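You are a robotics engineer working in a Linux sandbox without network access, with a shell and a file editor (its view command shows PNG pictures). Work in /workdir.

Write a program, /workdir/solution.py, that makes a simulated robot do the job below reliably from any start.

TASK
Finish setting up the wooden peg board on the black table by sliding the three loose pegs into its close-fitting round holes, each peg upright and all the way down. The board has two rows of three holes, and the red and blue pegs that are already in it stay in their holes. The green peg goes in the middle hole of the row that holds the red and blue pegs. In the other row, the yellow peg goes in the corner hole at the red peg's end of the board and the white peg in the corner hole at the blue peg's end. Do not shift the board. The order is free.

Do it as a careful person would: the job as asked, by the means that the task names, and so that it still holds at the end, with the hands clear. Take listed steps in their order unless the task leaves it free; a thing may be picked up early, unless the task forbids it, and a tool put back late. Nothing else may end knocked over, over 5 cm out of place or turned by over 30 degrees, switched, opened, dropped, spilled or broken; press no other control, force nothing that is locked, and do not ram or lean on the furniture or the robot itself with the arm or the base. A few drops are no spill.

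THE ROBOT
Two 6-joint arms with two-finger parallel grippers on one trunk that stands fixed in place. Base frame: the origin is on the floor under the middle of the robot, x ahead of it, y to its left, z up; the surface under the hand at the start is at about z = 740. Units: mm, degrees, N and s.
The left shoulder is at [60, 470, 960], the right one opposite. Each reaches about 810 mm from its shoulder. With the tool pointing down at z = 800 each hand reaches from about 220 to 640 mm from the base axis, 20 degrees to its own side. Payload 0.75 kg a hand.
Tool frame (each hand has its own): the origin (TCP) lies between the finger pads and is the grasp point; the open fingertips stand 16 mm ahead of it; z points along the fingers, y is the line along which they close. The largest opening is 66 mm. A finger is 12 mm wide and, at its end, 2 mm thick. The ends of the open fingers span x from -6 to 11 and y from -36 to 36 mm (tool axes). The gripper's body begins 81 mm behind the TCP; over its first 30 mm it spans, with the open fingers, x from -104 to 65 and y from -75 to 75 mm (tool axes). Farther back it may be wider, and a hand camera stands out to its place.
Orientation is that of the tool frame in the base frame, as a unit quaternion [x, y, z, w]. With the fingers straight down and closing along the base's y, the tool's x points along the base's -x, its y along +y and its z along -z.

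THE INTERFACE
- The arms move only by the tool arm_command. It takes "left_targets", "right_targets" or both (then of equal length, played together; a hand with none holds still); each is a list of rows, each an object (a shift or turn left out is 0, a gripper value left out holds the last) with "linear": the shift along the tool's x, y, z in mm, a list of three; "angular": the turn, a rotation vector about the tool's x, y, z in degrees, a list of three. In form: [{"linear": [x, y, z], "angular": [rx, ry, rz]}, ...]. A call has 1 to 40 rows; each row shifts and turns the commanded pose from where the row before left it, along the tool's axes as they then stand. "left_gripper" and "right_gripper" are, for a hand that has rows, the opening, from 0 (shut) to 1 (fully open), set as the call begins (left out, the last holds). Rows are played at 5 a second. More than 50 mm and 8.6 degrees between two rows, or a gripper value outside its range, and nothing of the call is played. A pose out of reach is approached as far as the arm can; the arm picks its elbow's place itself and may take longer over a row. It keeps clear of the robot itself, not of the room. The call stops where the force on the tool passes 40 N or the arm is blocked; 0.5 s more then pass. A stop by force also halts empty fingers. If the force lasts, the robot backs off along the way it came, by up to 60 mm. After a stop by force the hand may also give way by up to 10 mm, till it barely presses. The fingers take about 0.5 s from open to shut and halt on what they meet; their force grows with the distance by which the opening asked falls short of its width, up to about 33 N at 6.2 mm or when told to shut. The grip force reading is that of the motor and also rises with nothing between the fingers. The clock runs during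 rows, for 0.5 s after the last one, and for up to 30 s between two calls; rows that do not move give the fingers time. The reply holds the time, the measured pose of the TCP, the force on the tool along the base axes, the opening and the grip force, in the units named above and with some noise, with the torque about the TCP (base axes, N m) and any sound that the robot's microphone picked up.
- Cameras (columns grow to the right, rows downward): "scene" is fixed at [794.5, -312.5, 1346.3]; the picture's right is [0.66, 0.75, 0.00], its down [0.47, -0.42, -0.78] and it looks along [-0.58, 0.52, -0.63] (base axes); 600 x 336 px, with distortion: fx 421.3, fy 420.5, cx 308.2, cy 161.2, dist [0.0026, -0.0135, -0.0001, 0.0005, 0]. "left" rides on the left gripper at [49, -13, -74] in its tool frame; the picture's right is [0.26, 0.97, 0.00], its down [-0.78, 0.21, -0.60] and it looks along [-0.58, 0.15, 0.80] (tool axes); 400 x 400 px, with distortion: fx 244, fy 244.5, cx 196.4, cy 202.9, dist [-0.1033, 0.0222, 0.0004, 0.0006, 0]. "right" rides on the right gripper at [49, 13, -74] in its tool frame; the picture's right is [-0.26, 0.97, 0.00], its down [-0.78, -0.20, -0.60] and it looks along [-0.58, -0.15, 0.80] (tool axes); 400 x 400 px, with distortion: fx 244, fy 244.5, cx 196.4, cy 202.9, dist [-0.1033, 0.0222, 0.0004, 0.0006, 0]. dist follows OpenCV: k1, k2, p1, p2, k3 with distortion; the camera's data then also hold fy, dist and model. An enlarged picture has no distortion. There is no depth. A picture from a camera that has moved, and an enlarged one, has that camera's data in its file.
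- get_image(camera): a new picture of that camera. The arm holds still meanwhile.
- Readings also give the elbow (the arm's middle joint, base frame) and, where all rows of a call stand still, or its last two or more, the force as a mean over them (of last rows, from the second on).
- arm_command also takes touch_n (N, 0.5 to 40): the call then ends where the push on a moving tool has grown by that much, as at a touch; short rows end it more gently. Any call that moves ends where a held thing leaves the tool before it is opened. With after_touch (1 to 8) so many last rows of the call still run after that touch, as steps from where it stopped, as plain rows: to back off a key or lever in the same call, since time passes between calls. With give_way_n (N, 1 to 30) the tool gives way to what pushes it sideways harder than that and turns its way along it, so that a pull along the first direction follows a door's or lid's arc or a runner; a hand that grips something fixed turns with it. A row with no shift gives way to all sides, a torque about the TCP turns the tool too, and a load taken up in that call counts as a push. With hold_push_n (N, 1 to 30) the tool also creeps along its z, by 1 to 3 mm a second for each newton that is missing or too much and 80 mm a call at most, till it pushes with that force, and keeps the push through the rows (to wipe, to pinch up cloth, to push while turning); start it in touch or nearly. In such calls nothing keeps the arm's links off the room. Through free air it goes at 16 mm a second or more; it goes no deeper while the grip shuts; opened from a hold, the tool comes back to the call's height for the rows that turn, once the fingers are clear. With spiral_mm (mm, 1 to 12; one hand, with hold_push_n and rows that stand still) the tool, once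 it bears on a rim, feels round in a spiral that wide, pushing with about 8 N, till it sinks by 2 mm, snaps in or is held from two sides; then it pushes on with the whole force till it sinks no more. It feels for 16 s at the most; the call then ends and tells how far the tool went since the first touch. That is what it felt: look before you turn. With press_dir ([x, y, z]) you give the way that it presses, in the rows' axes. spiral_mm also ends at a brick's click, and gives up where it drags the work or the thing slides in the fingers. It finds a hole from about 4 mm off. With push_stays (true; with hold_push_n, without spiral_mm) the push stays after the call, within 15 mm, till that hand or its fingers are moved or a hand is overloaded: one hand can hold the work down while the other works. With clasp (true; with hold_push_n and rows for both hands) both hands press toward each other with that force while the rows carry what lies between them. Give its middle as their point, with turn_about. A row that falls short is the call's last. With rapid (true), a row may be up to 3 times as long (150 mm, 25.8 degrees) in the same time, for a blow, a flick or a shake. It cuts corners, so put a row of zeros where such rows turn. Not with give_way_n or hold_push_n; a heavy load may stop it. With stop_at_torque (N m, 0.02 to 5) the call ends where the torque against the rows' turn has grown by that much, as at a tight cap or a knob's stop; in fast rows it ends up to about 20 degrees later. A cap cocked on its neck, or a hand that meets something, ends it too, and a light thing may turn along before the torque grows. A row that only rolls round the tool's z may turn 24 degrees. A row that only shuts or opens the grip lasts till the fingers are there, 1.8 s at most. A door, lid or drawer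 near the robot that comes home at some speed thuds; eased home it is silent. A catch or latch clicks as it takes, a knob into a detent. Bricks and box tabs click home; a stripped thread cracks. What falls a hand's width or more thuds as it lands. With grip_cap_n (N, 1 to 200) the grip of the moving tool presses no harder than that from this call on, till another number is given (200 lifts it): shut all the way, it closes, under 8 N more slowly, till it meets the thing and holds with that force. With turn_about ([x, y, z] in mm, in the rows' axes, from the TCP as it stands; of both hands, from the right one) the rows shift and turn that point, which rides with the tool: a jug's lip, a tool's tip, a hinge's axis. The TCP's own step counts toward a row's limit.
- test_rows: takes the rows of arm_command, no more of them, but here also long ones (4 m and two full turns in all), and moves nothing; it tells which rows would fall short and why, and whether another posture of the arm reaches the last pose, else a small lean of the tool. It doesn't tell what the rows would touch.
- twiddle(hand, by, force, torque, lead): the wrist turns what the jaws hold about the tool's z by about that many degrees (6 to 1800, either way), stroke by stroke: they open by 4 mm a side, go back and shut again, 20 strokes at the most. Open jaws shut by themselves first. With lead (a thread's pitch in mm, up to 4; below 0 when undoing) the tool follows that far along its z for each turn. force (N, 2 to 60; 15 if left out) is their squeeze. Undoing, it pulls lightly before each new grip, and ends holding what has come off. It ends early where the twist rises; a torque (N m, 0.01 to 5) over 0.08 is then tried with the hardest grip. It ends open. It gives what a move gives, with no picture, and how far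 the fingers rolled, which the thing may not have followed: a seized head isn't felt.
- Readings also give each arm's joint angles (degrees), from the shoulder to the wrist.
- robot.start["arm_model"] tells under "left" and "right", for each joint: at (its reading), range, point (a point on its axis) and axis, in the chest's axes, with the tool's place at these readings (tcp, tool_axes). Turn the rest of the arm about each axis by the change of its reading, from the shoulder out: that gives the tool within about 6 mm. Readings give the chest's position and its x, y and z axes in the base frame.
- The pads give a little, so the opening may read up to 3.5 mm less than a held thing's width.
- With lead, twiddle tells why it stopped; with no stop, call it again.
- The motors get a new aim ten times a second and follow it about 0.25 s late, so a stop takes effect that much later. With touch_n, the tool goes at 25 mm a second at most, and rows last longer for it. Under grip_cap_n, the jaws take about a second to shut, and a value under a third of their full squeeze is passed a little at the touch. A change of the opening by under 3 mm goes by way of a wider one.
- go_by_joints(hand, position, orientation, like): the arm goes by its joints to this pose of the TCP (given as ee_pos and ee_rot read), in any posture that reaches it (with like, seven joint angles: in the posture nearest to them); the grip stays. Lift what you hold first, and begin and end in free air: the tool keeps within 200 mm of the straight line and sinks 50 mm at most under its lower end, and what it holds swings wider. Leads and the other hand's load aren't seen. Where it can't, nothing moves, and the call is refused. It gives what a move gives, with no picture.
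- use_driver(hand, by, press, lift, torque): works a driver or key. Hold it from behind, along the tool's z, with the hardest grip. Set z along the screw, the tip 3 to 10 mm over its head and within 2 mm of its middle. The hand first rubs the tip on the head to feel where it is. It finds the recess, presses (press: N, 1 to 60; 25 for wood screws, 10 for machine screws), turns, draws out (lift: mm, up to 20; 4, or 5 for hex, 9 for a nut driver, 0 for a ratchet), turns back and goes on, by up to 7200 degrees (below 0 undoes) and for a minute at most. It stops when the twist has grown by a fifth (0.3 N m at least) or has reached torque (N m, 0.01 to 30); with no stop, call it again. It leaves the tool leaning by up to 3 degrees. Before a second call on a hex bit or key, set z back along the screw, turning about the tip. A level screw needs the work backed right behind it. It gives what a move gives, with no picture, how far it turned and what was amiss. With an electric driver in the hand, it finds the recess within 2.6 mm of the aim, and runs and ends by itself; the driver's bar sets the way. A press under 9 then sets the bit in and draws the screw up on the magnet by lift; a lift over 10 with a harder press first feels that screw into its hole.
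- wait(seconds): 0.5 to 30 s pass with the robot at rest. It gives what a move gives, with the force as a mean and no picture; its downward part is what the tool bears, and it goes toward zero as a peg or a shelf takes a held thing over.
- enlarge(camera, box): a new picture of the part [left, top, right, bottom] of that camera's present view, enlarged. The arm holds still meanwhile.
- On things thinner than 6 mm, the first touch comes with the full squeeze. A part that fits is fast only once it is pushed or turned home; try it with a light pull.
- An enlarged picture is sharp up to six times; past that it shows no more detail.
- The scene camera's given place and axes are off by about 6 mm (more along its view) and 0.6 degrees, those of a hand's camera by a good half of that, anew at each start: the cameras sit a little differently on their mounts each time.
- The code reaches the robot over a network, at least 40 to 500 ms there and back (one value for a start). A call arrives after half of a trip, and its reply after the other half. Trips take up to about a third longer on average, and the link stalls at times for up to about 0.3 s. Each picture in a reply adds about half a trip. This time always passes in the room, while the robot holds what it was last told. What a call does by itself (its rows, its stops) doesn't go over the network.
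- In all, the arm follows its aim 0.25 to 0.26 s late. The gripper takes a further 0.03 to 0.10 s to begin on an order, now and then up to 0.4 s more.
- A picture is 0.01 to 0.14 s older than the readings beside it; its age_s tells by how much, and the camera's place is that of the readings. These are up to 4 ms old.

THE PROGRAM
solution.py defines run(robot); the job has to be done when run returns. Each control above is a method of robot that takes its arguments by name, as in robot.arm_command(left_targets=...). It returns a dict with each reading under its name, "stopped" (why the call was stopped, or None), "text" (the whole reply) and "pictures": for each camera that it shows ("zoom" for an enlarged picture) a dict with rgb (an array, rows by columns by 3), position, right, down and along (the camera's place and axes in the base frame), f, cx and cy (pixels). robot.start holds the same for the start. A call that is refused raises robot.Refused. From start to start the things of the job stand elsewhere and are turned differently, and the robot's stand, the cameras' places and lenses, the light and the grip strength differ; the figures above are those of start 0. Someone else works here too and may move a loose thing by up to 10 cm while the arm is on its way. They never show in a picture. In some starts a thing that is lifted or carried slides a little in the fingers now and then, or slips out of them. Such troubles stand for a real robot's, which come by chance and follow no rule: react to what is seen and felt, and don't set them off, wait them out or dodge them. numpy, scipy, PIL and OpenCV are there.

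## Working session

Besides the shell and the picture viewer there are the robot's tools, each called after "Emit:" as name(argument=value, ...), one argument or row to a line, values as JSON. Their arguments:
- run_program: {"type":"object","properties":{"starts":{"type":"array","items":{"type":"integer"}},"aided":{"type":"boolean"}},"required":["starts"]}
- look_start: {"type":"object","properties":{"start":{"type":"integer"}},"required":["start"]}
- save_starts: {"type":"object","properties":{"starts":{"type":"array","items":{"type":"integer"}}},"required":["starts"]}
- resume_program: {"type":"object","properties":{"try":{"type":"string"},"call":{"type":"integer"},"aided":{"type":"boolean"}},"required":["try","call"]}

Start 0 reads:
t: 0.0
left_ee_pos: [261.1, 127.9, 1080.3]
left_ee_rot: [0.0, 1.0, 0.006, -0.003]
left_ft_force: [-1.3, 0.2, 0.5]
left_ft_torque: [0.01, 0.04, 0.0]
left_grip_width: 65.9
left_grasp_force: 0.0
left_joint angles: [59.6, 8.1, 0.0, 75.9, -0.1, 96.8, 59.5]
left_elbow: [113.0, 385.2, 1249.4]
right_ee_pos: [343.7, -84.5, 1016.9]
right_ee_rot: [0.0, 1.0, -0.005, -0.004]
right_ft_force: [0.2, 0.8, 0.9]
right_ft_torque: [-0.05, 0.03, 0.01]
right_grip_width: 65.9
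right_grasp_force: 0.0
right_joint angles: [53.6, 25.2, 0.0, 62.8, 0.0, 92.9, 53.5]
right_elbow: [167.8, -324.4, 1203.7]
chest position: [0.1, -0.0, 960.0]
chest axes: [[1.0, -0.0002, 0.0], [0.0002, 1.0, 0.0], [0.0, 0.0, 1.0]]
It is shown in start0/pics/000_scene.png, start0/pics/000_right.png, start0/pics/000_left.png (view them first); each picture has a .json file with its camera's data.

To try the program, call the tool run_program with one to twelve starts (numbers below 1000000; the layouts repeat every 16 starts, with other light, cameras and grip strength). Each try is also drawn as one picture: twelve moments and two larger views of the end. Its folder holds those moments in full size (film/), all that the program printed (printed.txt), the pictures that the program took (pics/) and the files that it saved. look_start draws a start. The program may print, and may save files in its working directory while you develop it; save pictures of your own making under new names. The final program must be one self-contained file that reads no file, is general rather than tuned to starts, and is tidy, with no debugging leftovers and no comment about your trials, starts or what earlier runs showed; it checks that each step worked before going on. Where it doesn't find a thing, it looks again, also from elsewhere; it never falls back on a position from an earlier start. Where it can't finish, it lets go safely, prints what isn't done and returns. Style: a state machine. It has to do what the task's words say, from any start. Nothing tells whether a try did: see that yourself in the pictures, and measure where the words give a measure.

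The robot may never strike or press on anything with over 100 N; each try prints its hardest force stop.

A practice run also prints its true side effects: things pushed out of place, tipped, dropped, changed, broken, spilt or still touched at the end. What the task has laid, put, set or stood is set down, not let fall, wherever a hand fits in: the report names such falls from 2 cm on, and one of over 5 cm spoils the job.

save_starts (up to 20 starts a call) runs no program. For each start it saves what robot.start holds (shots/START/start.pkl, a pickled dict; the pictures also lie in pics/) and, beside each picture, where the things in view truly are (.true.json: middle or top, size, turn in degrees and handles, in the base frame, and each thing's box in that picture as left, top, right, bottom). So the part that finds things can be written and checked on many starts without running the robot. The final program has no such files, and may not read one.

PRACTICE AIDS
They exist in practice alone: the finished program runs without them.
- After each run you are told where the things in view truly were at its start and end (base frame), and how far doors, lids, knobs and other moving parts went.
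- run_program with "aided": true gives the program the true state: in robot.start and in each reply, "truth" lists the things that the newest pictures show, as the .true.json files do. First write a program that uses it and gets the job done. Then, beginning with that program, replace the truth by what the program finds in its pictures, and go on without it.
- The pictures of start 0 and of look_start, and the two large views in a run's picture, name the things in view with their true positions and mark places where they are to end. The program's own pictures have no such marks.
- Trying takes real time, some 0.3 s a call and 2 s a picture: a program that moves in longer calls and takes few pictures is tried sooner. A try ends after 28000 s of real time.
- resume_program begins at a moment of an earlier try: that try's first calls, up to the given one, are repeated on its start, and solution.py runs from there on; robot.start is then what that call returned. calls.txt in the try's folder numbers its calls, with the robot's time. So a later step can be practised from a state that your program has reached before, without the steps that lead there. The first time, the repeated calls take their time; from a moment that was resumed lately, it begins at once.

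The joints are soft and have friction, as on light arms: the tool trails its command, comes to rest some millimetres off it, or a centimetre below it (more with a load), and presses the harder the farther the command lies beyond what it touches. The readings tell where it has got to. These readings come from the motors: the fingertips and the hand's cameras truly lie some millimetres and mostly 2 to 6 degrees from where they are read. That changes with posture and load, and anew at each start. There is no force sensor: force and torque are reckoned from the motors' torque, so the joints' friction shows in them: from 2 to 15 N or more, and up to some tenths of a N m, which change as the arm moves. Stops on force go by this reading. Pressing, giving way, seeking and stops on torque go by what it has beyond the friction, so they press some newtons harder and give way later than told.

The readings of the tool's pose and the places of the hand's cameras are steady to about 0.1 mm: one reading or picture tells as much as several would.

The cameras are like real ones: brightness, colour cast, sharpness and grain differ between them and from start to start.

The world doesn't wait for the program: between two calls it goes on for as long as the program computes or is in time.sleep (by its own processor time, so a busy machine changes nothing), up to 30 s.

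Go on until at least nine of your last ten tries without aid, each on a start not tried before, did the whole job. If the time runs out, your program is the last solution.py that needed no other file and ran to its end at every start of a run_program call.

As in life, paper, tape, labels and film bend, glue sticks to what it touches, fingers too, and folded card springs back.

```bash
cd /workdir; ls -laR . | head -50; cat start0/pics/*.json; nproc; python3 -c "import cv2, scipy, numpy; print(cv2.__version__, scipy.__version__, numpy.__version__)"
```

```text
.:
total 16
drwxr-xr-x  4 agent agent 4096 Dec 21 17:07 .
drwxr-xr-x 22 root  root  4096 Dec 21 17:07 ..
drwxr-xr-x  2 agent agent 4096 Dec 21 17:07 pics
drwxr-xr-x  3 agent agent 4096 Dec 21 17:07 start0

./pics:
total 8
drwxr-xr-x 2 agent agent 4096 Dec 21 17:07 .
drwxr-xr-x 4 agent agent 4096 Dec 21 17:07 ..

./start0:
total 12
drwxr-xr-x 3 agent agent 4096 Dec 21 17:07 .
drwxr-xr-x 4 agent agent 4096 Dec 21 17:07 ..
drwxr-xr-x 2 agent agent 4096 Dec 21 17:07 pics

./start0/pics:
total 640
drwxr-xr-x 2 agent agent   4096 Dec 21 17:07 .
drwxr-xr-x 3 agent agent   4096 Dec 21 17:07 ..
-rw-r--r-- 1 agent agent    272 Jan  1  1970 000_left.json
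-rw-r--r-- 1 agent agent 194082 Jan  1  1970 000_left.png
-rw-r--r-- 1 agent agent    274 Jan  1  1970 000_right.json
-rw-r--r-- 1 agent agent 188161 Jan  1  1970 000_right.png
-rw-r--r-- 1 agent agent    272 Jan  1  1970 000_scene.json
-rw-r--r-- 1 agent agent 247722 Jan  1  1970 000_scene.png
{"position": [212.6, 113.6, 1154.6], "right": [-0.257, 0.9664, 0.0128], "down": [0.7781, 0.199, 0.5957], "along": [0.5731, 0.1631, -0.8031], "f": 244.0, "cx": 196.4, "cy": 202.9, "fy": 244.5, "dist": [-0.1033, 0.0222, 0.0004, 0.0006, 0], "model": "radial", "age_s": 0.043}{"position": [295.2, -71.5, 1091.2], "right": [0.2539, 0.9671, -0.0129], "down": [0.7806, -0.197, 0.5931], "along": [0.5711, -0.1606, -0.805], "f": 244.0, "cx": 196.4, "cy": 202.9, "fy": 244.5, "dist": [-0.1033, 0.0222, 0.0004, 0.0006, 0], "model": "radial", "age_s": 0.013}{"position": [794.5, -312.5, 1346.3], "right": [0.6641, 0.7476, 0.0], "down": [0.4705, -0.418, -0.7771], "along": [-0.581, 0.5161, -0.6294], "f": 421.3, "cx": 308.2, "cy": 161.2, "fy": 420.5, "dist": [0.0026, -0.0135, -0.0001, 0.0005, 0], "model": "radial", "age_s": 0.08}2
4.12.0 1.16.1 2.3.5
```

View /workdir/start0/pics/000_scene.png

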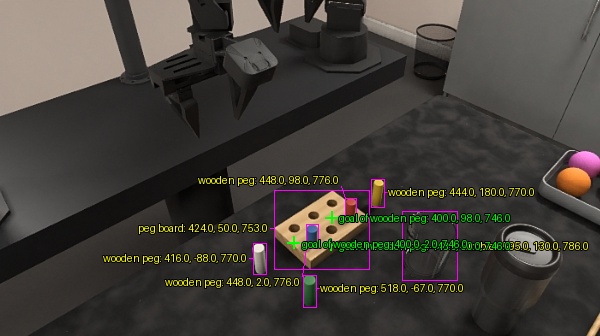

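View /workdir/start0/pics/000_right.png

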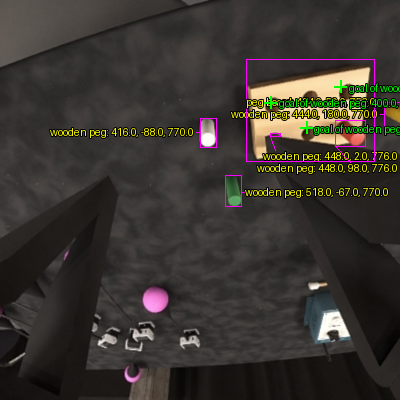

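View /workdir/start0/pics/000_left.png

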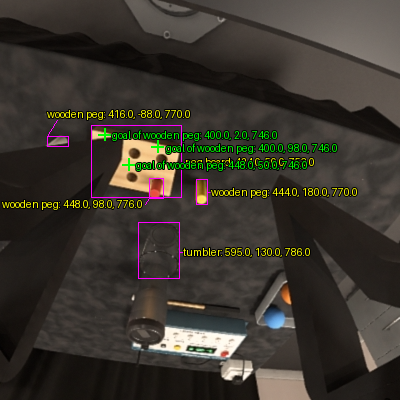

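Emit:
save_starts(
  starts=[0,1,2,3,4,5,6,7,8,9,10,11,12,13,14,15],
)

```text
shots/0: start.pkl, pics/000_scene.true.json, pics/000_right.true.json, pics/000_left.true.json
shots/1: start.pkl, pics/000_scene.true.json, pics/000_right.true.json, pics/000_left.true.json
shots/2: start.pkl, pics/000_scene.true.json, pics/000_right.true.json, pics/000_left.true.json
shots/3: start.pkl, pics/000_scene.true.json, pics/000_right.true.json, pics/000_left.true.json
shots/4: start.pkl, pics/000_scene.true.json, pics/000_right.true.json, pics/000_left.true.json
shots/5: start.pkl, pics/000_scene.true.json, pics/000_right.true.json, pics/000_left.true.json
shots/6: start.pkl, pics/000_scene.true.json, pics/000_right.true.json, pics/000_left.true.json
shots/7: start.pkl, pics/000_scene.true.json, pics/000_right.true.json, pics/000_left.true.json
shots/8: start.pkl, pics/000_scene.true.json, pics/000_right.true.json, pics/000_left.true.json
shots/9: start.pkl, pics/000_scene.true.json, pics/000_right.true.json, pics/000_left.true.json
shots/10: start.pkl, pics/000_scene.true.json, pics/000_right.true.json, pics/000_left.true.json
shots/11: start.pkl, pics/000_scene.true.json, pics/000_right.true.json, pics/000_left.true.json
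shots/12: start.pkl, pics/000_scene.true.json, pics/000_right.true.json, pics/000_left.true.json
shots/13: start.pkl, pics/000_scene.true.json, pics/000_right.true.json, pics/000_left.true.json
shots/14: start.pkl, pics/000_scene.true.json, pics/000_right.true.json, pics/000_left.true.json
shots/15: start.pkl, pics/000_scene.true.json, pics/000_right.true.json, pics/000_left.true.json
```

```bash
cd /workdir; ls -R shots/0; cat shots/0/pics/000_scene.true.json; echo; python3 -c "
import pickle,pprint
d=pickle.load(open('shots/0/start.pkl','rb'))
for k,v in d.items():
    if k=='pictures':
        for c,p in v.items(): print(c,{a:(b if a!='rgb' else b.shape) for a,b in p.items()})
    else: print(k,':',v)
"
```

```text
shots/0:
pics
start.pkl

shots/0/pics:
000_left.json
000_left.png
000_left.true.json
000_right.json
000_right.png
000_right.true.json
000_scene.json
000_scene.png
000_scene.true.json
{"time_s": 0.0, "things": [{"name": "wooden peg", "centre": [518.0, -67.0, 770.0], "size": [19.0, 19.0, 60.0], "yaw": -159.0, "tilt": 0, "foot_top_z": [740.0, 800.0], "box": [303, 275, 316, 307]}, {"name": "back middle hole", "top": [448.0, 50.0, 746.0], "size": [21.0, 21.0], "yaw": -90.0}, {"name": "wooden peg", "centre": [444.0, 180.0, 770.0], "size": [19.0, 19.0, 60.0], "yaw": -90.0, "tilt": 0, "foot_top_z": [740.0, 800.0], "box": [371, 179, 384, 207]}, {"name": "front left hole", "top": [400.0, 98.0, 746.0], "size": [21.0, 21.0], "yaw": -90.0}, {"name": "wooden peg", "centre": [416.0, -88.0, 770.0], "size": [19.0, 19.0, 60.0], "yaw": 5.0, "tilt": 0, "foot_top_z": [740.0, 800.0], "box": [253, 243, 266, 274]}, {"name": "front right hole", "top": [400.0, 2.0, 746.0], "size": [21.0, 21.0], "yaw": -90.0}, {"name": "wooden peg", "centre": [448.0, 2.0, 776.0], "size": [19.0, 19.0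, 60.0], "yaw": -90.0, "tilt": 0, "foot_top_z": [746.0, 806.0], "box": [306, 224, 318, 248]}, {"name": "peg board", "centre": [424.0, 50.0, 753.0], "size": [150.0, 100.0, 26.0], "yaw": -90.0, "tilt": 0, "foot_top_z": [740.0, 766.0], "box": [274, 190, 369, 269]}, {"name": "wooden peg", "centre": [448.0, 98.0, 776.0], "size": [19.0, 19.0, 60.0], "yaw": -90.0, "tilt": 0, "foot_top_z": [746.0, 806.0], "box": [345, 198, 356, 221]}, {"name": "tumbler", "centre": [595.0, 130.0, 786.0], "size": [80.0, 78.0, 92.0], "yaw": -90.0, "tilt": 0, "foot_top_z": [740.0, 832.0], "box": [402, 211, 457, 280]}]}
stopped : None
text : t: 0.0
left_ee_pos: [261.1, 127.9, 1080.3]
left_ee_rot: [0.0, 1.0, 0.006, -0.003]
left_ft_force: [-1.3, 0.2, 0.5]
left_ft_torque: [0.01, 0.04, 0.0]
left_grip_width: 65.9
left_grasp_force: 0.0
left_joint angles: [59.6, 8.1, 0.0, 75.9, -0.1, 96.8, 59.5]
left_elbow: [113.0, 385.2, 1249.4]
right_ee_pos: [343.7, -84.5, 1016.9]
right_ee_rot: [0.0, 1.0, -0.005, -0.004]
right_ft_force: [0.2, 0.8, 0.9]
right_ft_torque: [-0.05, 0.03, 0.01]
right_grip_width: 65.9
right_grasp_force: 0.0
right_joint angles: [53.6, 25.2, 0.0, 62.8, 0.0, 92.9, 53.5]
right_elbow: [167.8, -324.4, 1203.7]
chest position: [0.1, -0.0, 960.0]
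chest axes: [[1.0, -0.0002, 0.0], [0.0002, 1.0, 0.0], [0.0, 0.0, 1.0]]
t : 0.0
left_ee_pos : [261.1, 127.9, 1080.3]
left_ee_rot : [0.0, 1.0, 0.006, -0.003]
left_ft_force : [-1.3, 0.2, 0.5]
left_ft_torque : [0.01, 0.04, 0.0]
left_grip_width : 65.9
left_grasp_force : 0.0
left_joint angles : [59.6, 8.1, 0.0, 75.9, -0.1, 96.8, 59.5]
left_elbow : [113.0, 385.2, 1249.4]
right_ee_pos : [343.7, -84.5, 1016.9]
right_ee_rot : [0.0, 1.0, -0.005, -0.004]
right_ft_force : [0.2, 0.8, 0.9]
right_ft_torque : [-0.05, 0.03, 0.01]
right_grip_width : 65.9
right_grasp_force : 0.0
right_joint angles : [53.6, 25.2, 0.0, 62.8, 0.0, 92.9, 53.5]
right_elbow : [167.8, -324.4, 1203.7]
chest position : [0.1, -0.0, 960.0]
chest axes : [[1.0, -0.0002, 0.0], [0.0002, 1.0, 0.0], [0.0, 0.0, 1.0]]
scene {'position': array([ 794.5, -312.5, 1346.3]), 'right': array([0.6641, 0.7476, 0.    ]), 'down': array([ 0.4705, -0.418 , -0.7771]), 'along': array([-0.581 ,  0.5161, -0.6294]), 'f': 421.3, 'cx': 308.2, 'cy': 161.2, 'fy': 420.5, 'dist': array([ 0.0026, -0.0135, -0.0001,  0.0005,  0.    ]), 'model': 'radial', 'age_s': 0.08, 'rgb': (336, 600, 3)}
right {'position': array([ 295.2,  -71.5, 1091.2]), 'right': array([ 0.2539,  0.9671, -0.0129]), 'down': array([ 0.7806, -0.197 ,  0.5931]), 'along': array([ 0.5711, -0.1606, -0.805 ]), 'f': 244.0, 'cx': 196.4, 'cy': 202.9, 'fy': 244.5, 'dist': array([-0.1033,  0.0222,  0.0004,  0.0006,  0.    ]), 'model': 'radial', 'age_s': 0.013, 'rgb': (400, 400, 3)}
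left {'position': array([ 212.6,  113.6, 1154.6]), 'right': array([-0.257 ,  0.9664,  0.0128]), 'down': array([0.7781, 0.199 , 0.5957]), 'along': array([ 0.5731,  0.1631, -0.8031]), 'f': 244.0, 'cx': 196.4, 'cy': 202.9, 'fy': 244.5, 'dist': array([-0.1033,  0.0222,  0.0004,  0.0006,  0.    ]), 'model': 'radial', 'age_s': 0.043, 'rgb': (400, 400, 3)}
arm_model : {'left': {'at': [59.58, 8.08, 0.0, 75.9, -0.06, 96.79, 59.53], 'range': [[-175.0, 175.0], [-104.0, 70.0], [0.0, 0.0], [2.0, 178.0], [-175.0, 175.0], [-105.0, 126.0], [-175.0, 175.0]], 'point': [[60.0, 470.0, -48.0], [60.0, 470.0, 0.0], [60.0, 470.0, 0.0], [111.2, 382.8, 288.7], [211.9, 211.3, 309.6], [262.2, 125.5, 320.1], [261.6, 126.8, 215.4]], 'axis': [[0.0, 0.0, -1.0], [0.8624, 0.5063, 0.0], [0.0, 0.0, 0.0], [0.8624, 0.5063, 0.0], [-0.5035, 0.8576, -0.1049], [0.8623, 0.5064, 0.001], [0.0059, -0.0121, 0.9999]], 'slides': [False, False, False, False, False, False, False], 'tcp': [261.1, 127.9, 120.4], 'tool_axes': [[-1.0, 0.0, 0.0052], [0.0001, 0.9999, 0.0121], [-0.0052, 0.0121, -0.9999]]}, 'right': {'at': [53.64, 25.2, 0.0, 62.77, 0.04, 92.86, 53.53], 'range': [[-175.0, 175.0], [-104.0, 70.0], [0.0, 0.0], [2.0, 178.0], [-175.0, 175.0], [-105.0, 126.0], [-175.0, 175.0]], 'point': [[60.0, -470.0, -48.1], [60.0, -470.0, 0.0], [60.0, -470.0, 0.0], [167.7, -323.7, 246.1], [286.2, -162.8, 253.1], [345.4, -82.3, 256.7], [344.5, -83.5, 151.9]], 'axis': [[0.0, 0.0, 1.0], [-0.8053, 0.5929, 0.0], [0.0, 0.0, 0.0], [-0.8053, 0.5929, 0.0], [0.5925, 0.8048, 0.0353], [-0.8053, 0.5928, 0.0007], [-0.0092, -0.0113, -0.9999]], 'slides': [False, False, False, False, False, False, False], 'tcp': [343.7, -84.6, 57.0], 'tool_axes': [[-1.0, -0.001, 0.0084], [-0.0011, 0.9999, -0.0113], [-0.0084, -0.0113, -0.9999]]}}
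```

```bash
cd /workdir; mkdir -p dev; python3 -c "
import pickle,numpy as np,cv2
ims=[]
for s in range(16):
    d=pickle.load(open(f'shots/{s}/start.pkl','rb'))
    im=d['pictures']['scene']['rgb'].copy()
    cv2.putText(im,str(s),(5,20),0,0.7,(255,255,0),2)
    ims.append(im)
    print(s,im.shape,d['pictures']['scene']['position'],d['pictures']['scene']['along'],d['pictures']['scene']['f'],d['left_ee_pos'],d['right_ee_pos'])
for k in range(2):
    g=np.vstack([np.hstack(ims[8*k+2*i:8*k+2*i+2]) for i in range(4)])
    cv2.imwrite(f'dev/scenes{k}.png',g[...,::-1])
"
```

```text
0 (336, 600, 3) [ 794.5 -312.5 1346.3] [-0.581   0.5161 -0.6294] 421.3 [261.1, 127.9, 1080.3] [343.7, -84.5, 1016.9]
1 (336, 600, 3) [ -13.3 -297.8 1436.4] [ 0.3847  0.6069 -0.6955] 443.5 [423.1, 410.9, 1015.8] [283.8, -58.6, 1075.7]
2 (336, 600, 3) [-213.4  424.7 1339.9] [ 0.6773 -0.5194 -0.5211] 466.1 [366.1, 202.5, 988.8] [345.2, -76.0, 977.7]
3 (336, 600, 3) [ 572.9 -242.  1519.2] [-0.4249  0.3742 -0.8243] 374.7 [379.7, 175.0, 985.2] [280.8, -72.5, 1065.6]
4 (336, 600, 3) [ 761.7  227.5 1412.4] [-0.6056 -0.4058 -0.6846] 466.1 [354.0, 19.7, 1013.0] [427.6, -314.9, 1002.0]
5 (336, 600, 3) [-124.2  343.9 1483.7] [ 0.5916 -0.4287 -0.6828] 466.1 [345.7, 235.7, 1080.3] [279.2, -79.1, 1079.9]
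6 (336, 600, 3) [ -88.6  307.8 1507.9] [ 0.4563 -0.4407 -0.773 ] 448.7 [276.3, 87.6, 1065.1] [366.5, -200.5, 997.3]
7 (336, 600, 3) [-150.1 -449.8 1387.8] [ 0.5749  0.5966 -0.5599] 466.1 [403.9, 224.7, 971.6] [381.2, -172.7, 989.6]
8 (336, 600, 3) [ 877.6  -43.  1305.3] [-0.7652  0.283  -0.5783] 444.0 [413.9, 397.1, 972.5] [289.3, -19.3, 1057.8]
9 (336, 600, 3) [ -91.6  410.3 1378.8] [ 0.5281 -0.5979 -0.603 ] 466.1 [385.2, 163.0, 978.6] [338.6, -104.4, 1019.8]
10 (336, 600, 3) [ 549.1 -399.6 1445.6] [-0.3769  0.5234 -0.7642] 449.6 [323.1, 146.2, 1021.2] [322.6, -146.2, 1058.2]
11 (336, 600, 3) [ -94.9 -403.3 1382.3] [ 0.616   0.5477 -0.5662] 466.1 [339.1, 102.5, 1031.4] [398.0, -230.7, 977.7]
12 (336, 600, 3) [ 670.8  441.2 1356. ] [-0.4824 -0.5854 -0.6516] 466.1 [317.5, 157.6, 1036.0] [329.9, -129.0, 1051.4]
13 (336, 600, 3) [ 851.1  249.6 1391.9] [-0.6355 -0.4259 -0.644 ] 466.1 [341.3, 95.4, 998.9] [454.6, -370.2, 1024.0]
14 (336, 600, 3) [ 703.9  437.3 1383.9] [-0.5172 -0.5493 -0.6564] 466.1 [375.8, 183.4, 990.3] [344.5, -83.2, 994.2]
15 (336, 600, 3) [ -56.9  433.3 1408.5] [ 0.3825 -0.6671 -0.6392] 463.5 [338.4, 106.2, 1024.7] [353.2, -223.9, 1014.0]
```

View /workdir/dev/scenes0.png

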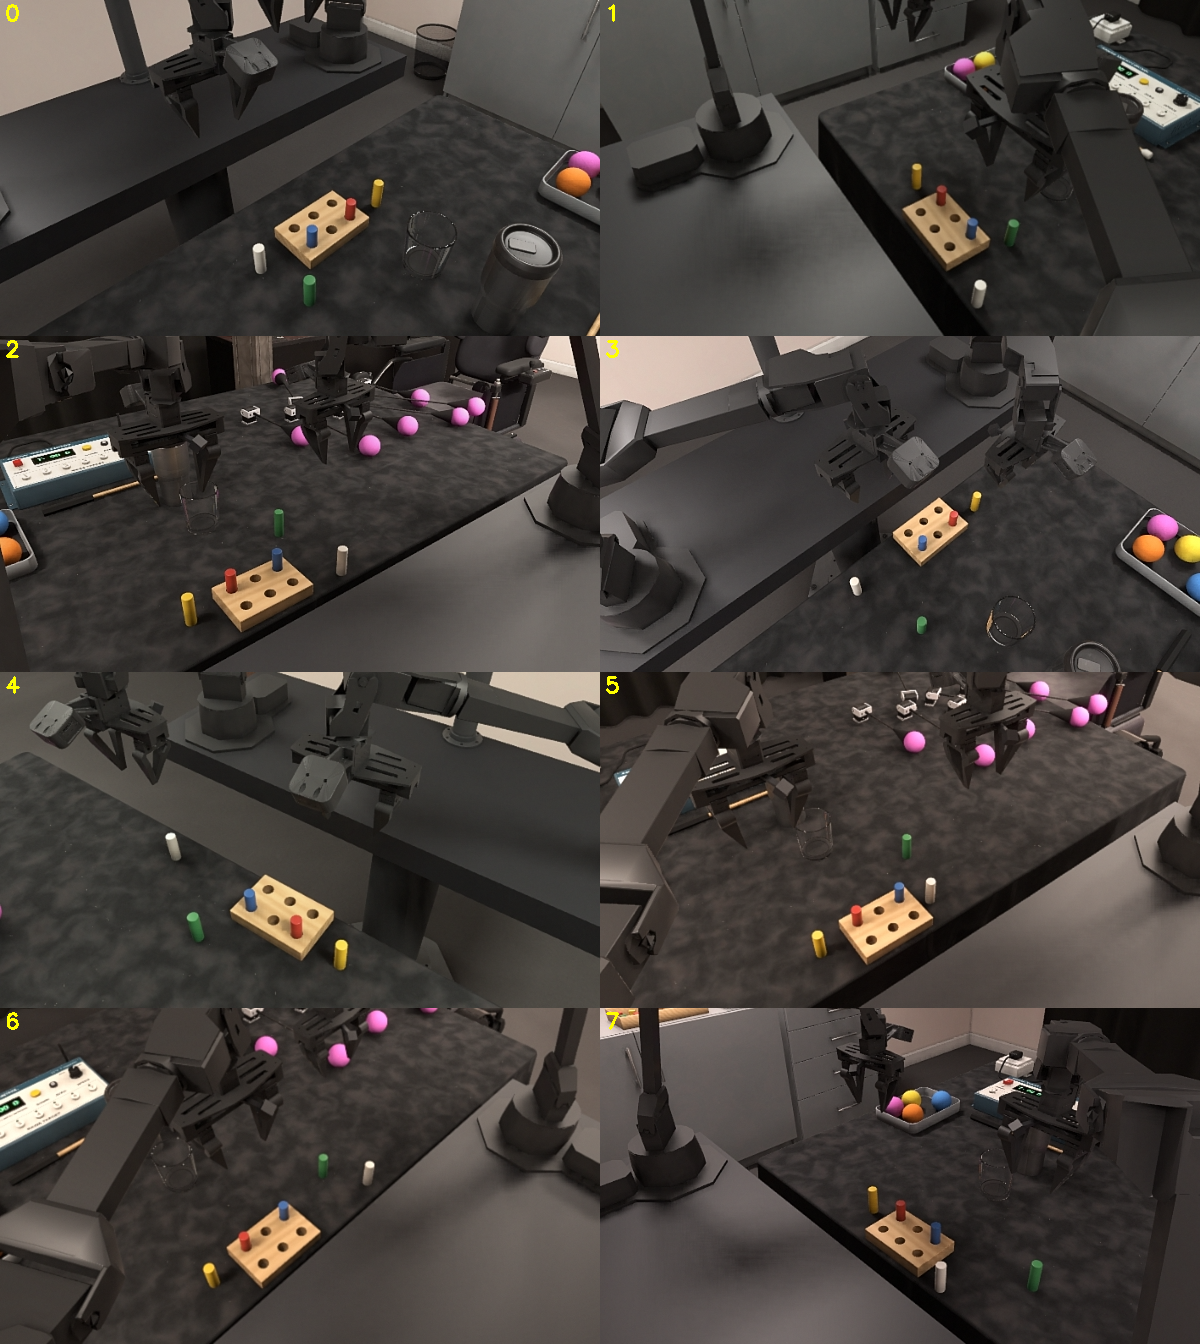

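View /workdir/dev/scenes1.png

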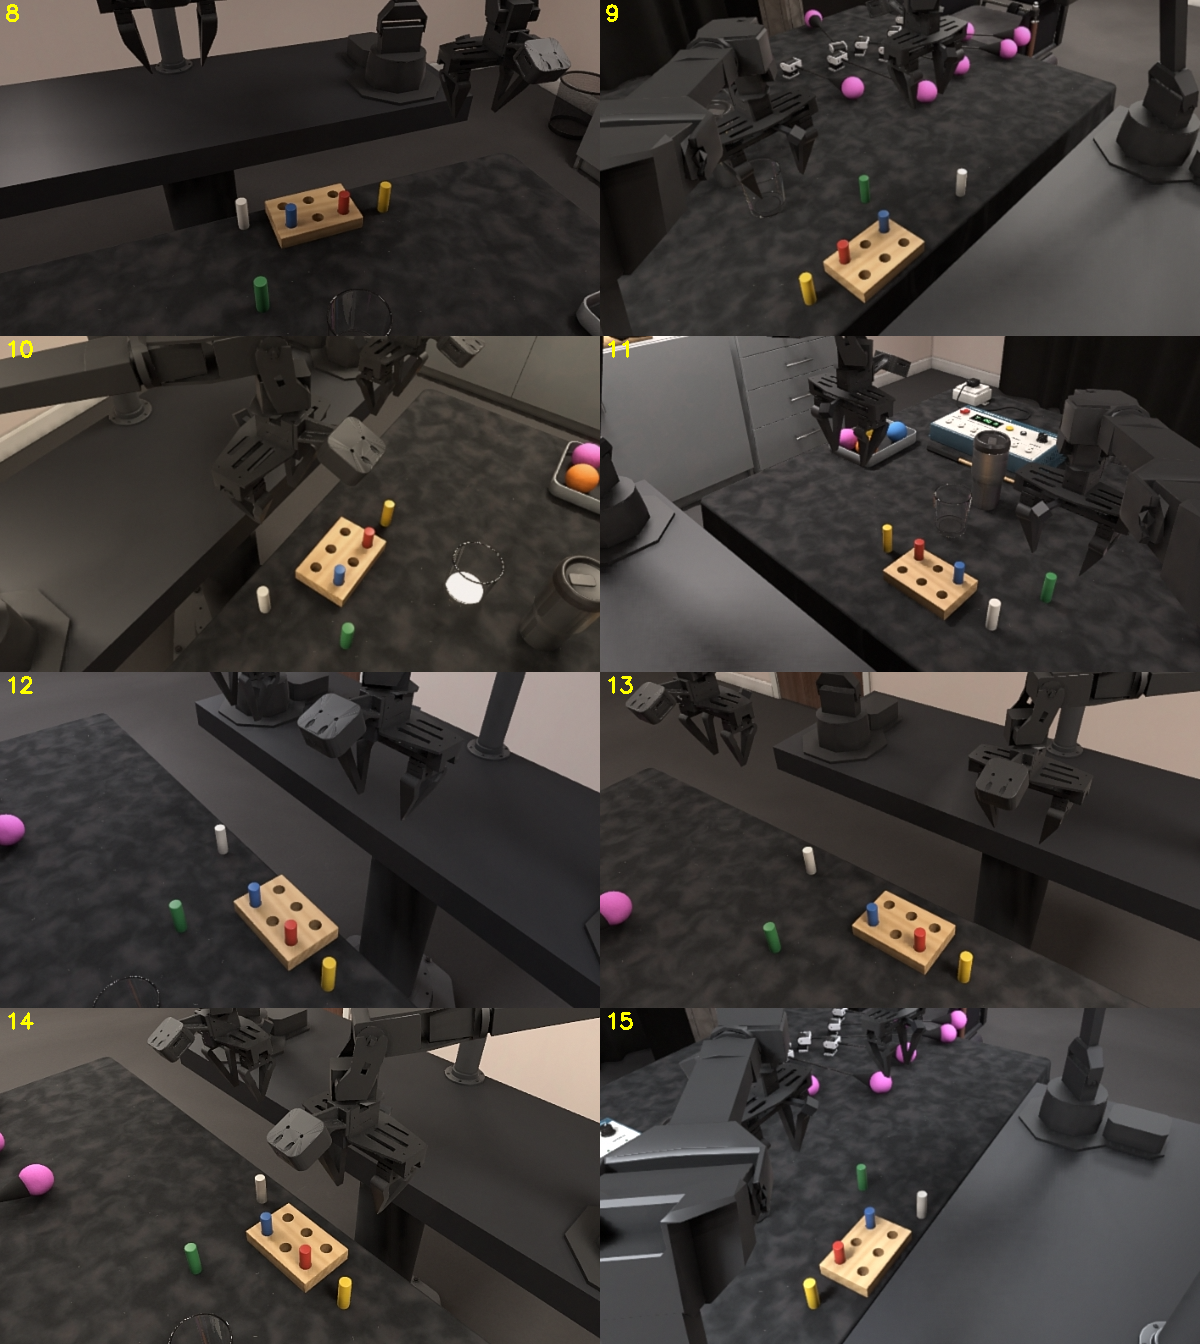

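```bash
cd /workdir; python3 -c "
import json
for s in range(16):
    th={}
    for c in ['scene','left','right']:
        for t in json.load(open(f'shots/{s}/pics/000_{c}.true.json'))['things']:
            th[(t['name'],tuple(t.get('centre',t.get('top'))))]=t
    print(s)
    for k,t in th.items(): print('   ',k,t['size'],t['yaw'],t.get('tilt'))
"
```

```text
0
    ('wooden peg', (518.0, -67.0, 770.0)) [19.0, 19.0, 60.0] -159.0 0
    ('back middle hole', (448.0, 50.0, 746.0)) [21.0, 21.0] -90.0 None
    ('wooden peg', (444.0, 180.0, 770.0)) [19.0, 19.0, 60.0] -90.0 0
    ('front left hole', (400.0, 98.0, 746.0)) [21.0, 21.0] -90.0 None
    ('wooden peg', (416.0, -88.0, 770.0)) [19.0, 19.0, 60.0] 5.0 0
    ('front right hole', (400.0, 2.0, 746.0)) [21.0, 21.0] -90.0 None
    ('wooden peg', (448.0, 2.0, 776.0)) [19.0, 19.0, 60.0] -90.0 0
    ('peg board', (424.0, 50.0, 753.0)) [150.0, 100.0, 26.0] -90.0 0
    ('wooden peg', (448.0, 98.0, 776.0)) [19.0, 19.0, 60.0] -90.0 0
    ('tumbler', (595.0, 130.0, 786.0)) [80.0, 78.0, 92.0] -90.0 0
1
    ('wooden peg', (419.0, 27.0, 770.0)) [19.0, 19.0, 60.0] -164.0 0
    ('back middle hole', (354.0, 114.0, 746.0)) [21.0, 21.0] -90.0 None
    ('wooden peg', (350.0, 244.0, 770.0)) [19.0, 19.0, 60.0] -90.0 0
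    ('front left hole', (306.0, 162.0, 746.0)) [21.0, 21.0] -90.0 None
    ('wooden peg', (288.0, -39.0, 770.0)) [19.0, 19.0, 60.0] -47.0 0
    ('front right hole', (306.0, 66.0, 746.0)) [21.0, 21.0] -90.0 None
    ('wooden peg', (354.0, 66.0, 776.0)) [19.0, 19.0, 60.0] -90.0 0
    ('wooden peg', (354.0, 162.0, 776.0)) [19.0, 19.0, 60.0] -90.0 0
    ('spare ball', (690.0, 443.0, 775.0)) [60.0, 60.0, 60.0] -90.0 52
    ('peg board', (330.0, 114.0, 753.0)) [150.0, 100.0, 26.0] -90.0 0
    ('spare ball', (684.0, 516.0, 775.0)) [60.0, 60.0, 60.0] -90.0 54
    ('spare ball', (753.0, 513.0, 775.0)) [60.0, 60.0, 60.0] -90.0 30
    ('ball tray', (750.0, 480.0, 757.0)) [160.0, 220.0, 35.0] -88.0 0
    ('tumbler', (595.0, 80.0, 786.0)) [80.0, 78.0, 92.0] -90.0 0
2
    ('wooden peg', (467.0, -34.0, 770.0)) [19.0, 19.0, 60.0] -145.0 0
    ('back middle hole', (354.0, 95.0, 746.0)) [21.0, 21.0] -90.0 None
    ('wooden peg', (350.0, 225.0, 770.0)) [19.0, 19.0, 60.0] -90.0 0
    ('front left hole', (306.0, 143.0, 746.0)) [21.0, 21.0] -90.0 None
    ('wooden peg', (294.0, -59.0, 770.0)) [19.0, 19.0, 60.0] -25.0 0
    ('front right hole', (306.0, 47.0, 746.0)) [21.0, 21.0] -90.0 None
    ('wooden peg', (354.0, 143.0, 776.0)) [19.0, 19.0, 60.0] -90.0 0
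    ('wooden peg', (354.0, 47.0, 776.0)) [19.0, 19.0, 60.0] -90.0 0
    ('peg board', (330.0, 95.0, 753.0)) [150.0, 100.0, 26.0] -90.0 0
    ('tumbler', (595.0, 80.0, 786.0)) [80.0, 78.0, 92.0] -90.0 0
    ('lid', (730.0, 80.0, 900.0)) [82.0, 82.0, 30.0] -60.0 0
    ('travel mug', (730.0, 80.0, 816.0)) [80.0, 78.0, 153.0] -60.0 0
3
    ('wooden peg', (433.0, -97.0, 770.0)) [19.0, 19.0, 60.0] -120.0 0
    ('back middle hole', (304.0, 70.0, 746.0)) [21.0, 21.0] -90.0 None
    ('wooden peg', (300.0, 200.0, 770.0)) [19.0, 19.0, 60.0] -90.0 0
    ('front left hole', (256.0, 118.0, 746.0)) [21.0, 21.0] -90.0 None
    ('wooden peg', (282.0, -147.0, 770.0)) [19.0, 19.0, 60.0] 36.0 0
    ('front right hole', (256.0, 22.0, 746.0)) [21.0, 21.0] -90.0 None
    ('wooden peg', (304.0, 118.0, 776.0)) [19.0, 19.0, 60.0] -90.0 0
    ('wooden peg', (304.0, 22.0, 776.0)) [19.0, 19.0, 60.0] -90.0 0
    ('peg board', (280.0, 70.0, 753.0)) [150.0, 100.0, 26.0] -90.0 0
    ('tumbler', (545.0, 30.0, 786.0)) [80.0, 78.0, 92.0] -90.0 0
    ('lid', (680.0, 30.0, 900.0)) [82.0, 82.0, 30.0] -60.0 0
    ('travel mug', (680.0, 30.0, 816.0)) [80.0, 78.0, 153.0] -60.0 0
    ('spare ball', (640.0, 393.0, 775.0)) [60.0, 60.0, 60.0] -90.0 52
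    ('spare ball', (634.0, 466.0, 775.0)) [60.0, 60.0, 60.0] -90.0 54
4
    ('wooden peg', (490.0, -180.0, 770.0)) [19.0, 19.0, 60.0] -149.0 0
    ('back middle hole', (404.0, -84.0, 746.0)) [21.0, 21.0] -90.0 None
    ('wooden peg', (400.0, 46.0, 770.0)) [19.0, 19.0, 60.0] -90.0 0
    ('front left hole', (356.0, -36.0, 746.0)) [21.0, 21.0] -90.0 None
    ('wooden peg', (378.0, -347.0, 770.0)) [19.0, 19.0, 60.0] -168.0 0
    ('front right hole', (356.0, -132.0, 746.0)) [21.0, 21.0] -90.0 None
    ('wooden peg', (404.0, -36.0, 776.0)) [19.0, 19.0, 60.0] -90.0 0
    ('peg board', (380.0, -84.0, 753.0)) [150.0, 100.0, 26.0] -90.0 0
    ('wooden peg', (404.0, -132.0, 776.0)) [19.0, 19.0, 60.0] -90.0 0
    ('tumbler', (645.0, 30.0, 786.0)) [80.0, 78.0, 92.0] -90.0 0
    ('foam ball', (676.0, -501.0, 772.0)) [60.0, 60.0, 60.0] -87.0 91Traceback (most recent call last):
  File "<string>", line 9, in <module>
    for k,t in th.items(): print('   ',k,t['size'],t['yaw'],t.get('tilt'))
                                         ~^^^^^^^^
KeyError: 'size'
```

```bash
cd /workdir; python3 -c "
import json
for s in range(16):
    th={}
    for c in ['scene','left','right']:
        for t in json.load(open(f'shots/{s}/pics/000_{c}.true.json'))['things']:
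            th[(t['name'],tuple(t.get('centre',t.get('top',[]))))]=t
    print(s, [(k[0][:9],k[1],t.get('yaw')) for k,t in th.items() if k[0] in ('peg board','tumbler','travel mug') or (k[0]=='wooden peg' and k[1][2]<772)])
    for k,t in th.items():
        if 'size' not in t: print('    ',t)
"
python3 -c "
import pickle,numpy as np,cv2
ims=[]
for s in range(8):
    d=pickle.load(open(f'shots/{s}/start.pkl','rb'))
    for c in ['left','right']:
        im=d['pictures'][c]['rgb'].copy()
        cv2.putText(im,str(s)+c,(5,20),0,0.7,(255,255,0),2)
        ims.append(im)
        print(s,c,d['pictures'][c]['f'],d['pictures'][c]['cx'],d['pictures'][c]['cy'],d['pictures'][c]['dist'])
g=np.vstack([np.hstack(ims[4*i:4*i+4]) for i in range(4)])
cv2.imwrite(f'dev/hands.png',g[...,::-1])
"
```

```text
0 [('wooden pe', (518.0, -67.0, 770.0), -159.0), ('wooden pe', (444.0, 180.0, 770.0), -90.0), ('wooden pe', (416.0, -88.0, 770.0), 5.0), ('peg board', (424.0, 50.0, 753.0), -90.0), ('tumbler', (595.0, 130.0, 786.0), -90.0)]
1 [('wooden pe', (419.0, 27.0, 770.0), -164.0), ('wooden pe', (350.0, 244.0, 770.0), -90.0), ('wooden pe', (288.0, -39.0, 770.0), -47.0), ('peg board', (330.0, 114.0, 753.0), -90.0), ('tumbler', (595.0, 80.0, 786.0), -90.0)]
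2 [('wooden pe', (467.0, -34.0, 770.0), -145.0), ('wooden pe', (350.0, 225.0, 770.0), -90.0), ('wooden pe', (294.0, -59.0, 770.0), -25.0), ('peg board', (330.0, 95.0, 753.0), -90.0), ('tumbler', (595.0, 80.0, 786.0), -90.0), ('travel mu', (730.0, 80.0, 816.0), -60.0)]
3 [('wooden pe', (433.0, -97.0, 770.0), -120.0), ('wooden pe', (300.0, 200.0, 770.0), -90.0), ('wooden pe', (282.0, -147.0, 770.0), 36.0), ('peg board', (280.0, 70.0, 753.0), -90.0), ('tumbler', (545.0, 30.0, 786.0), -90.0), ('travel mu', (680.0, 30.0, 816.0), -60.0)]
4 [('wooden pe', (490.0, -180.0, 770.0), -149.0), ('wooden pe', (400.0, 46.0, 770.0), -90.0), ('wooden pe', (378.0, -347.0, 770.0), -168.0), ('peg board', (380.0, -84.0, 753.0), -90.0), ('tumbler', (645.0, 30.0, 786.0), -90.0)]
     {'name': 'second target rod', 'centre': [752.0, -496.0, 774.0], 'handles': [[722.0, -514.0, 773.0]], 'moves': 'turns', 'axis': [0.02, 0.0, -1.0], 'pivot': [984.0, -483.0, 778.0], 'now': 0.0, 'shut_open': [0.0, 8.0], 'box': [122, 248, 181, 324]}
5 [('wooden pe', (461.0, -72.0, 770.0), -151.0), ('wooden pe', (350.0, 201.0, 770.0), -90.0), ('wooden pe', (332.0, -37.0, 770.0), -43.0), ('peg board', (330.0, 71.0, 753.0), -90.0), ('tumbler', (595.0, 80.0, 786.0), -90.0)]
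6 [('wooden pe', (338.0, -146.0, 770.0), -150.0), ('wooden pe', (300.0, 175.0, 770.0), -90.0), ('wooden pe', (257.0, -199.0, 770.0), 9.0), ('peg board', (280.0, 45.0, 753.0), -90.0), ('tumbler', (545.0, 80.0, 786.0), -90.0)]
     {'name': 'second target rod', 'centre': [652.0, -446.0, 774.0], 'handles': [[622.0, -465.0, 773.0]], 'moves': 'turns', 'axis': [0.02, 0.0, -1.0], 'pivot': [884.0, -433.0, 778.0], 'now': 0.0, 'shut_open': [0.0, 8.0], 'box': [109, 239, 172, 323]}
7 [('wooden pe', (408.0, -194.0, 770.0), -33.0), ('wooden pe', (350.0, 170.0, 770.0), -90.0), ('wooden pe', (289.0, -81.0, 770.0), 70.0), ('peg board', (330.0, 40.0, 753.0), -90.0), ('tumbler', (595.0, 30.0, 786.0), -90.0), ('travel mu', (730.0, 30.0, 816.0), -60.0)]
8 [('wooden pe', (479.0, 35.0, 770.0), -105.0), ('wooden pe', (350.0, 299.0, 770.0), -90.0), ('wooden pe', (305.0, 48.0, 770.0), 89.0), ('peg board', (330.0, 169.0, 753.0), -90.0), ('tumbler', (595.0, 130.0, 786.0), -90.0), ('travel mu', (730.0, 130.0, 816.0), -60.0)]
9 [('wooden pe', (459.0, -62.0, 770.0), -177.0), ('wooden pe', (350.0, 168.0, 770.0), -90.0), ('wooden pe', (326.0, -206.0, 770.0), -60.0), ('peg board', (330.0, 38.0, 753.0), -90.0), ('tumbler', (595.0, 80.0, 786.0), -90.0), ('travel mu', (730.0, 80.0, 816.0), -60.0)]
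10 [('wooden pe', (429.0, -125.0, 770.0), 82.0), ('wooden pe', (359.0, 130.0, 770.0), -90.0), ('wooden pe', (283.0, -153.0, 770.0), 180.0), ('peg board', (339.0, 0.0, 753.0), -90.0), ('tumbler', (545.0, 80.0, 786.0), -90.0), ('travel mu', (680.0, 80.0, 816.0), -60.0)]
11 [('wooden pe', (543.0, -182.0, 770.0), 10.0), ('wooden pe', (446.0, 130.0, 770.0), -90.0), ('wooden pe', (421.0, -143.0, 770.0), 154.0), ('peg board', (426.0, 0.0, 753.0), -90.0), ('tumbler', (595.0, 80.0, 786.0), -90.0), ('travel mu', (730.0, 80.0, 816.0), -60.0)]
     {'name': 'second target rod', 'centre': [702.0, -446.0, 774.0], 'handles': [[672.0, -464.0, 773.0]], 'moves': 'turns', 'axis': [0.02, 0.0, -1.0], 'pivot': [934.0, -433.0, 778.0], 'now': 0.0, 'shut_open': [0.0, 8.0], 'box': [112, 259, 179, 341]}
12 [('wooden pe', (517.0, -56.0, 770.0), 146.0), ('wooden pe', (400.0, 172.0, 770.0), -90.0), ('wooden pe', (367.0, -173.0, 770.0), 144.0), ('peg board', (380.0, 42.0, 753.0), -90.0), ('tumbler', (645.0, 80.0, 786.0), -90.0)]
13 [('wooden pe', (563.0, -216.0, 770.0), -75.0), ('wooden pe', (436.0, 80.0, 770.0), -90.0), ('wooden pe', (388.0, -295.0, 770.0), -84.0), ('peg board', (416.0, -50.0, 753.0), -90.0), ('tumbler', (645.0, 30.0, 786.0), -90.0)]
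     {'name': 'second target rod', 'centre': [752.0, -496.0, 774.0], 'handles': [[722.0, -515.0, 773.0]], 'moves': 'turns', 'axis': [0.02, 0.0, -1.0], 'pivot': [984.0, -483.0, 778.0], 'now': 0.0, 'shut_open': [0.0, 8.0], 'box': [153, 231, 208, 315]}
14 [('wooden pe', (511.0, -33.0, 770.0), 154.0), ('wooden pe', (381.0, 180.0, 770.0), -90.0), ('wooden pe', (328.0, -84.0, 770.0), -139.0), ('peg board', (361.0, 50.0, 753.0), -90.0), ('tumbler', (595.0, 130.0, 786.0), -90.0), ('travel mu', (730.0, 130.0, 816.0), -60.0)]
15 [('wooden pe', (394.0, -145.0, 770.0), 55.0), ('wooden pe', (300.0, 135.0, 770.0), -90.0), ('wooden pe', (245.0, -136.0, 770.0), 62.0), ('peg board', (280.0, 5.0, 753.0), -90.0), ('tumbler', (545.0, 30.0, 786.0), -90.0), ('travel mu', (680.0, 30.0, 816.0), -60.0)]
0 left 244.0 196.4 202.9 [-0.1033  0.0222  0.0004  0.0006  0.    ]
0 right 244.0 196.4 202.9 [-0.1033  0.0222  0.0004  0.0006  0.    ]
1 left 244.0 196.4 202.9 [-0.1033  0.0222  0.0004  0.0006  0.    ]
1 right 244.0 196.4 202.9 [-0.1033  0.0222  0.0004  0.0006  0.    ]
2 left 244.0 196.4 202.9 [-0.1033  0.0222  0.0004  0.0006  0.    ]
2 right 244.0 196.4 202.9 [-0.1033  0.0222  0.0004  0.0006  0.    ]
3 left 244.0 196.4 202.9 [-0.1033  0.0222  0.0004  0.0006  0.    ]
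3 right 244.0 196.4 202.9 [-0.1033  0.0222  0.0004  0.0006  0.    ]
4 left 244.0 196.4 202.9 [-0.1033  0.0222  0.0004  0.0006  0.    ]
4 right 244.0 196.4 202.9 [-0.1033  0.0222  0.0004  0.0006  0.    ]
5 left 244.0 196.4 202.9 [-0.1033  0.0222  0.0004  0.0006  0.    ]
5 right 244.0 196.4 202.9 [-0.1033  0.0222  0.0004  0.0006  0.    ]
6 left 244.0 196.4 202.9 [-0.1033  0.0222  0.0004  0.0006  0.    ]
6 right 244.0 196.4 202.9 [-0.1033  0.0222  0.0004  0.0006  0.    ]
7 left 244.0 196.4 202.9 [-0.1033  0.0222  0.0004  0.0006  0.    ]
7 right 244.0 196.4 202.9 [-0.1033  0.0222  0.0004  0.0006  0.    ]
```

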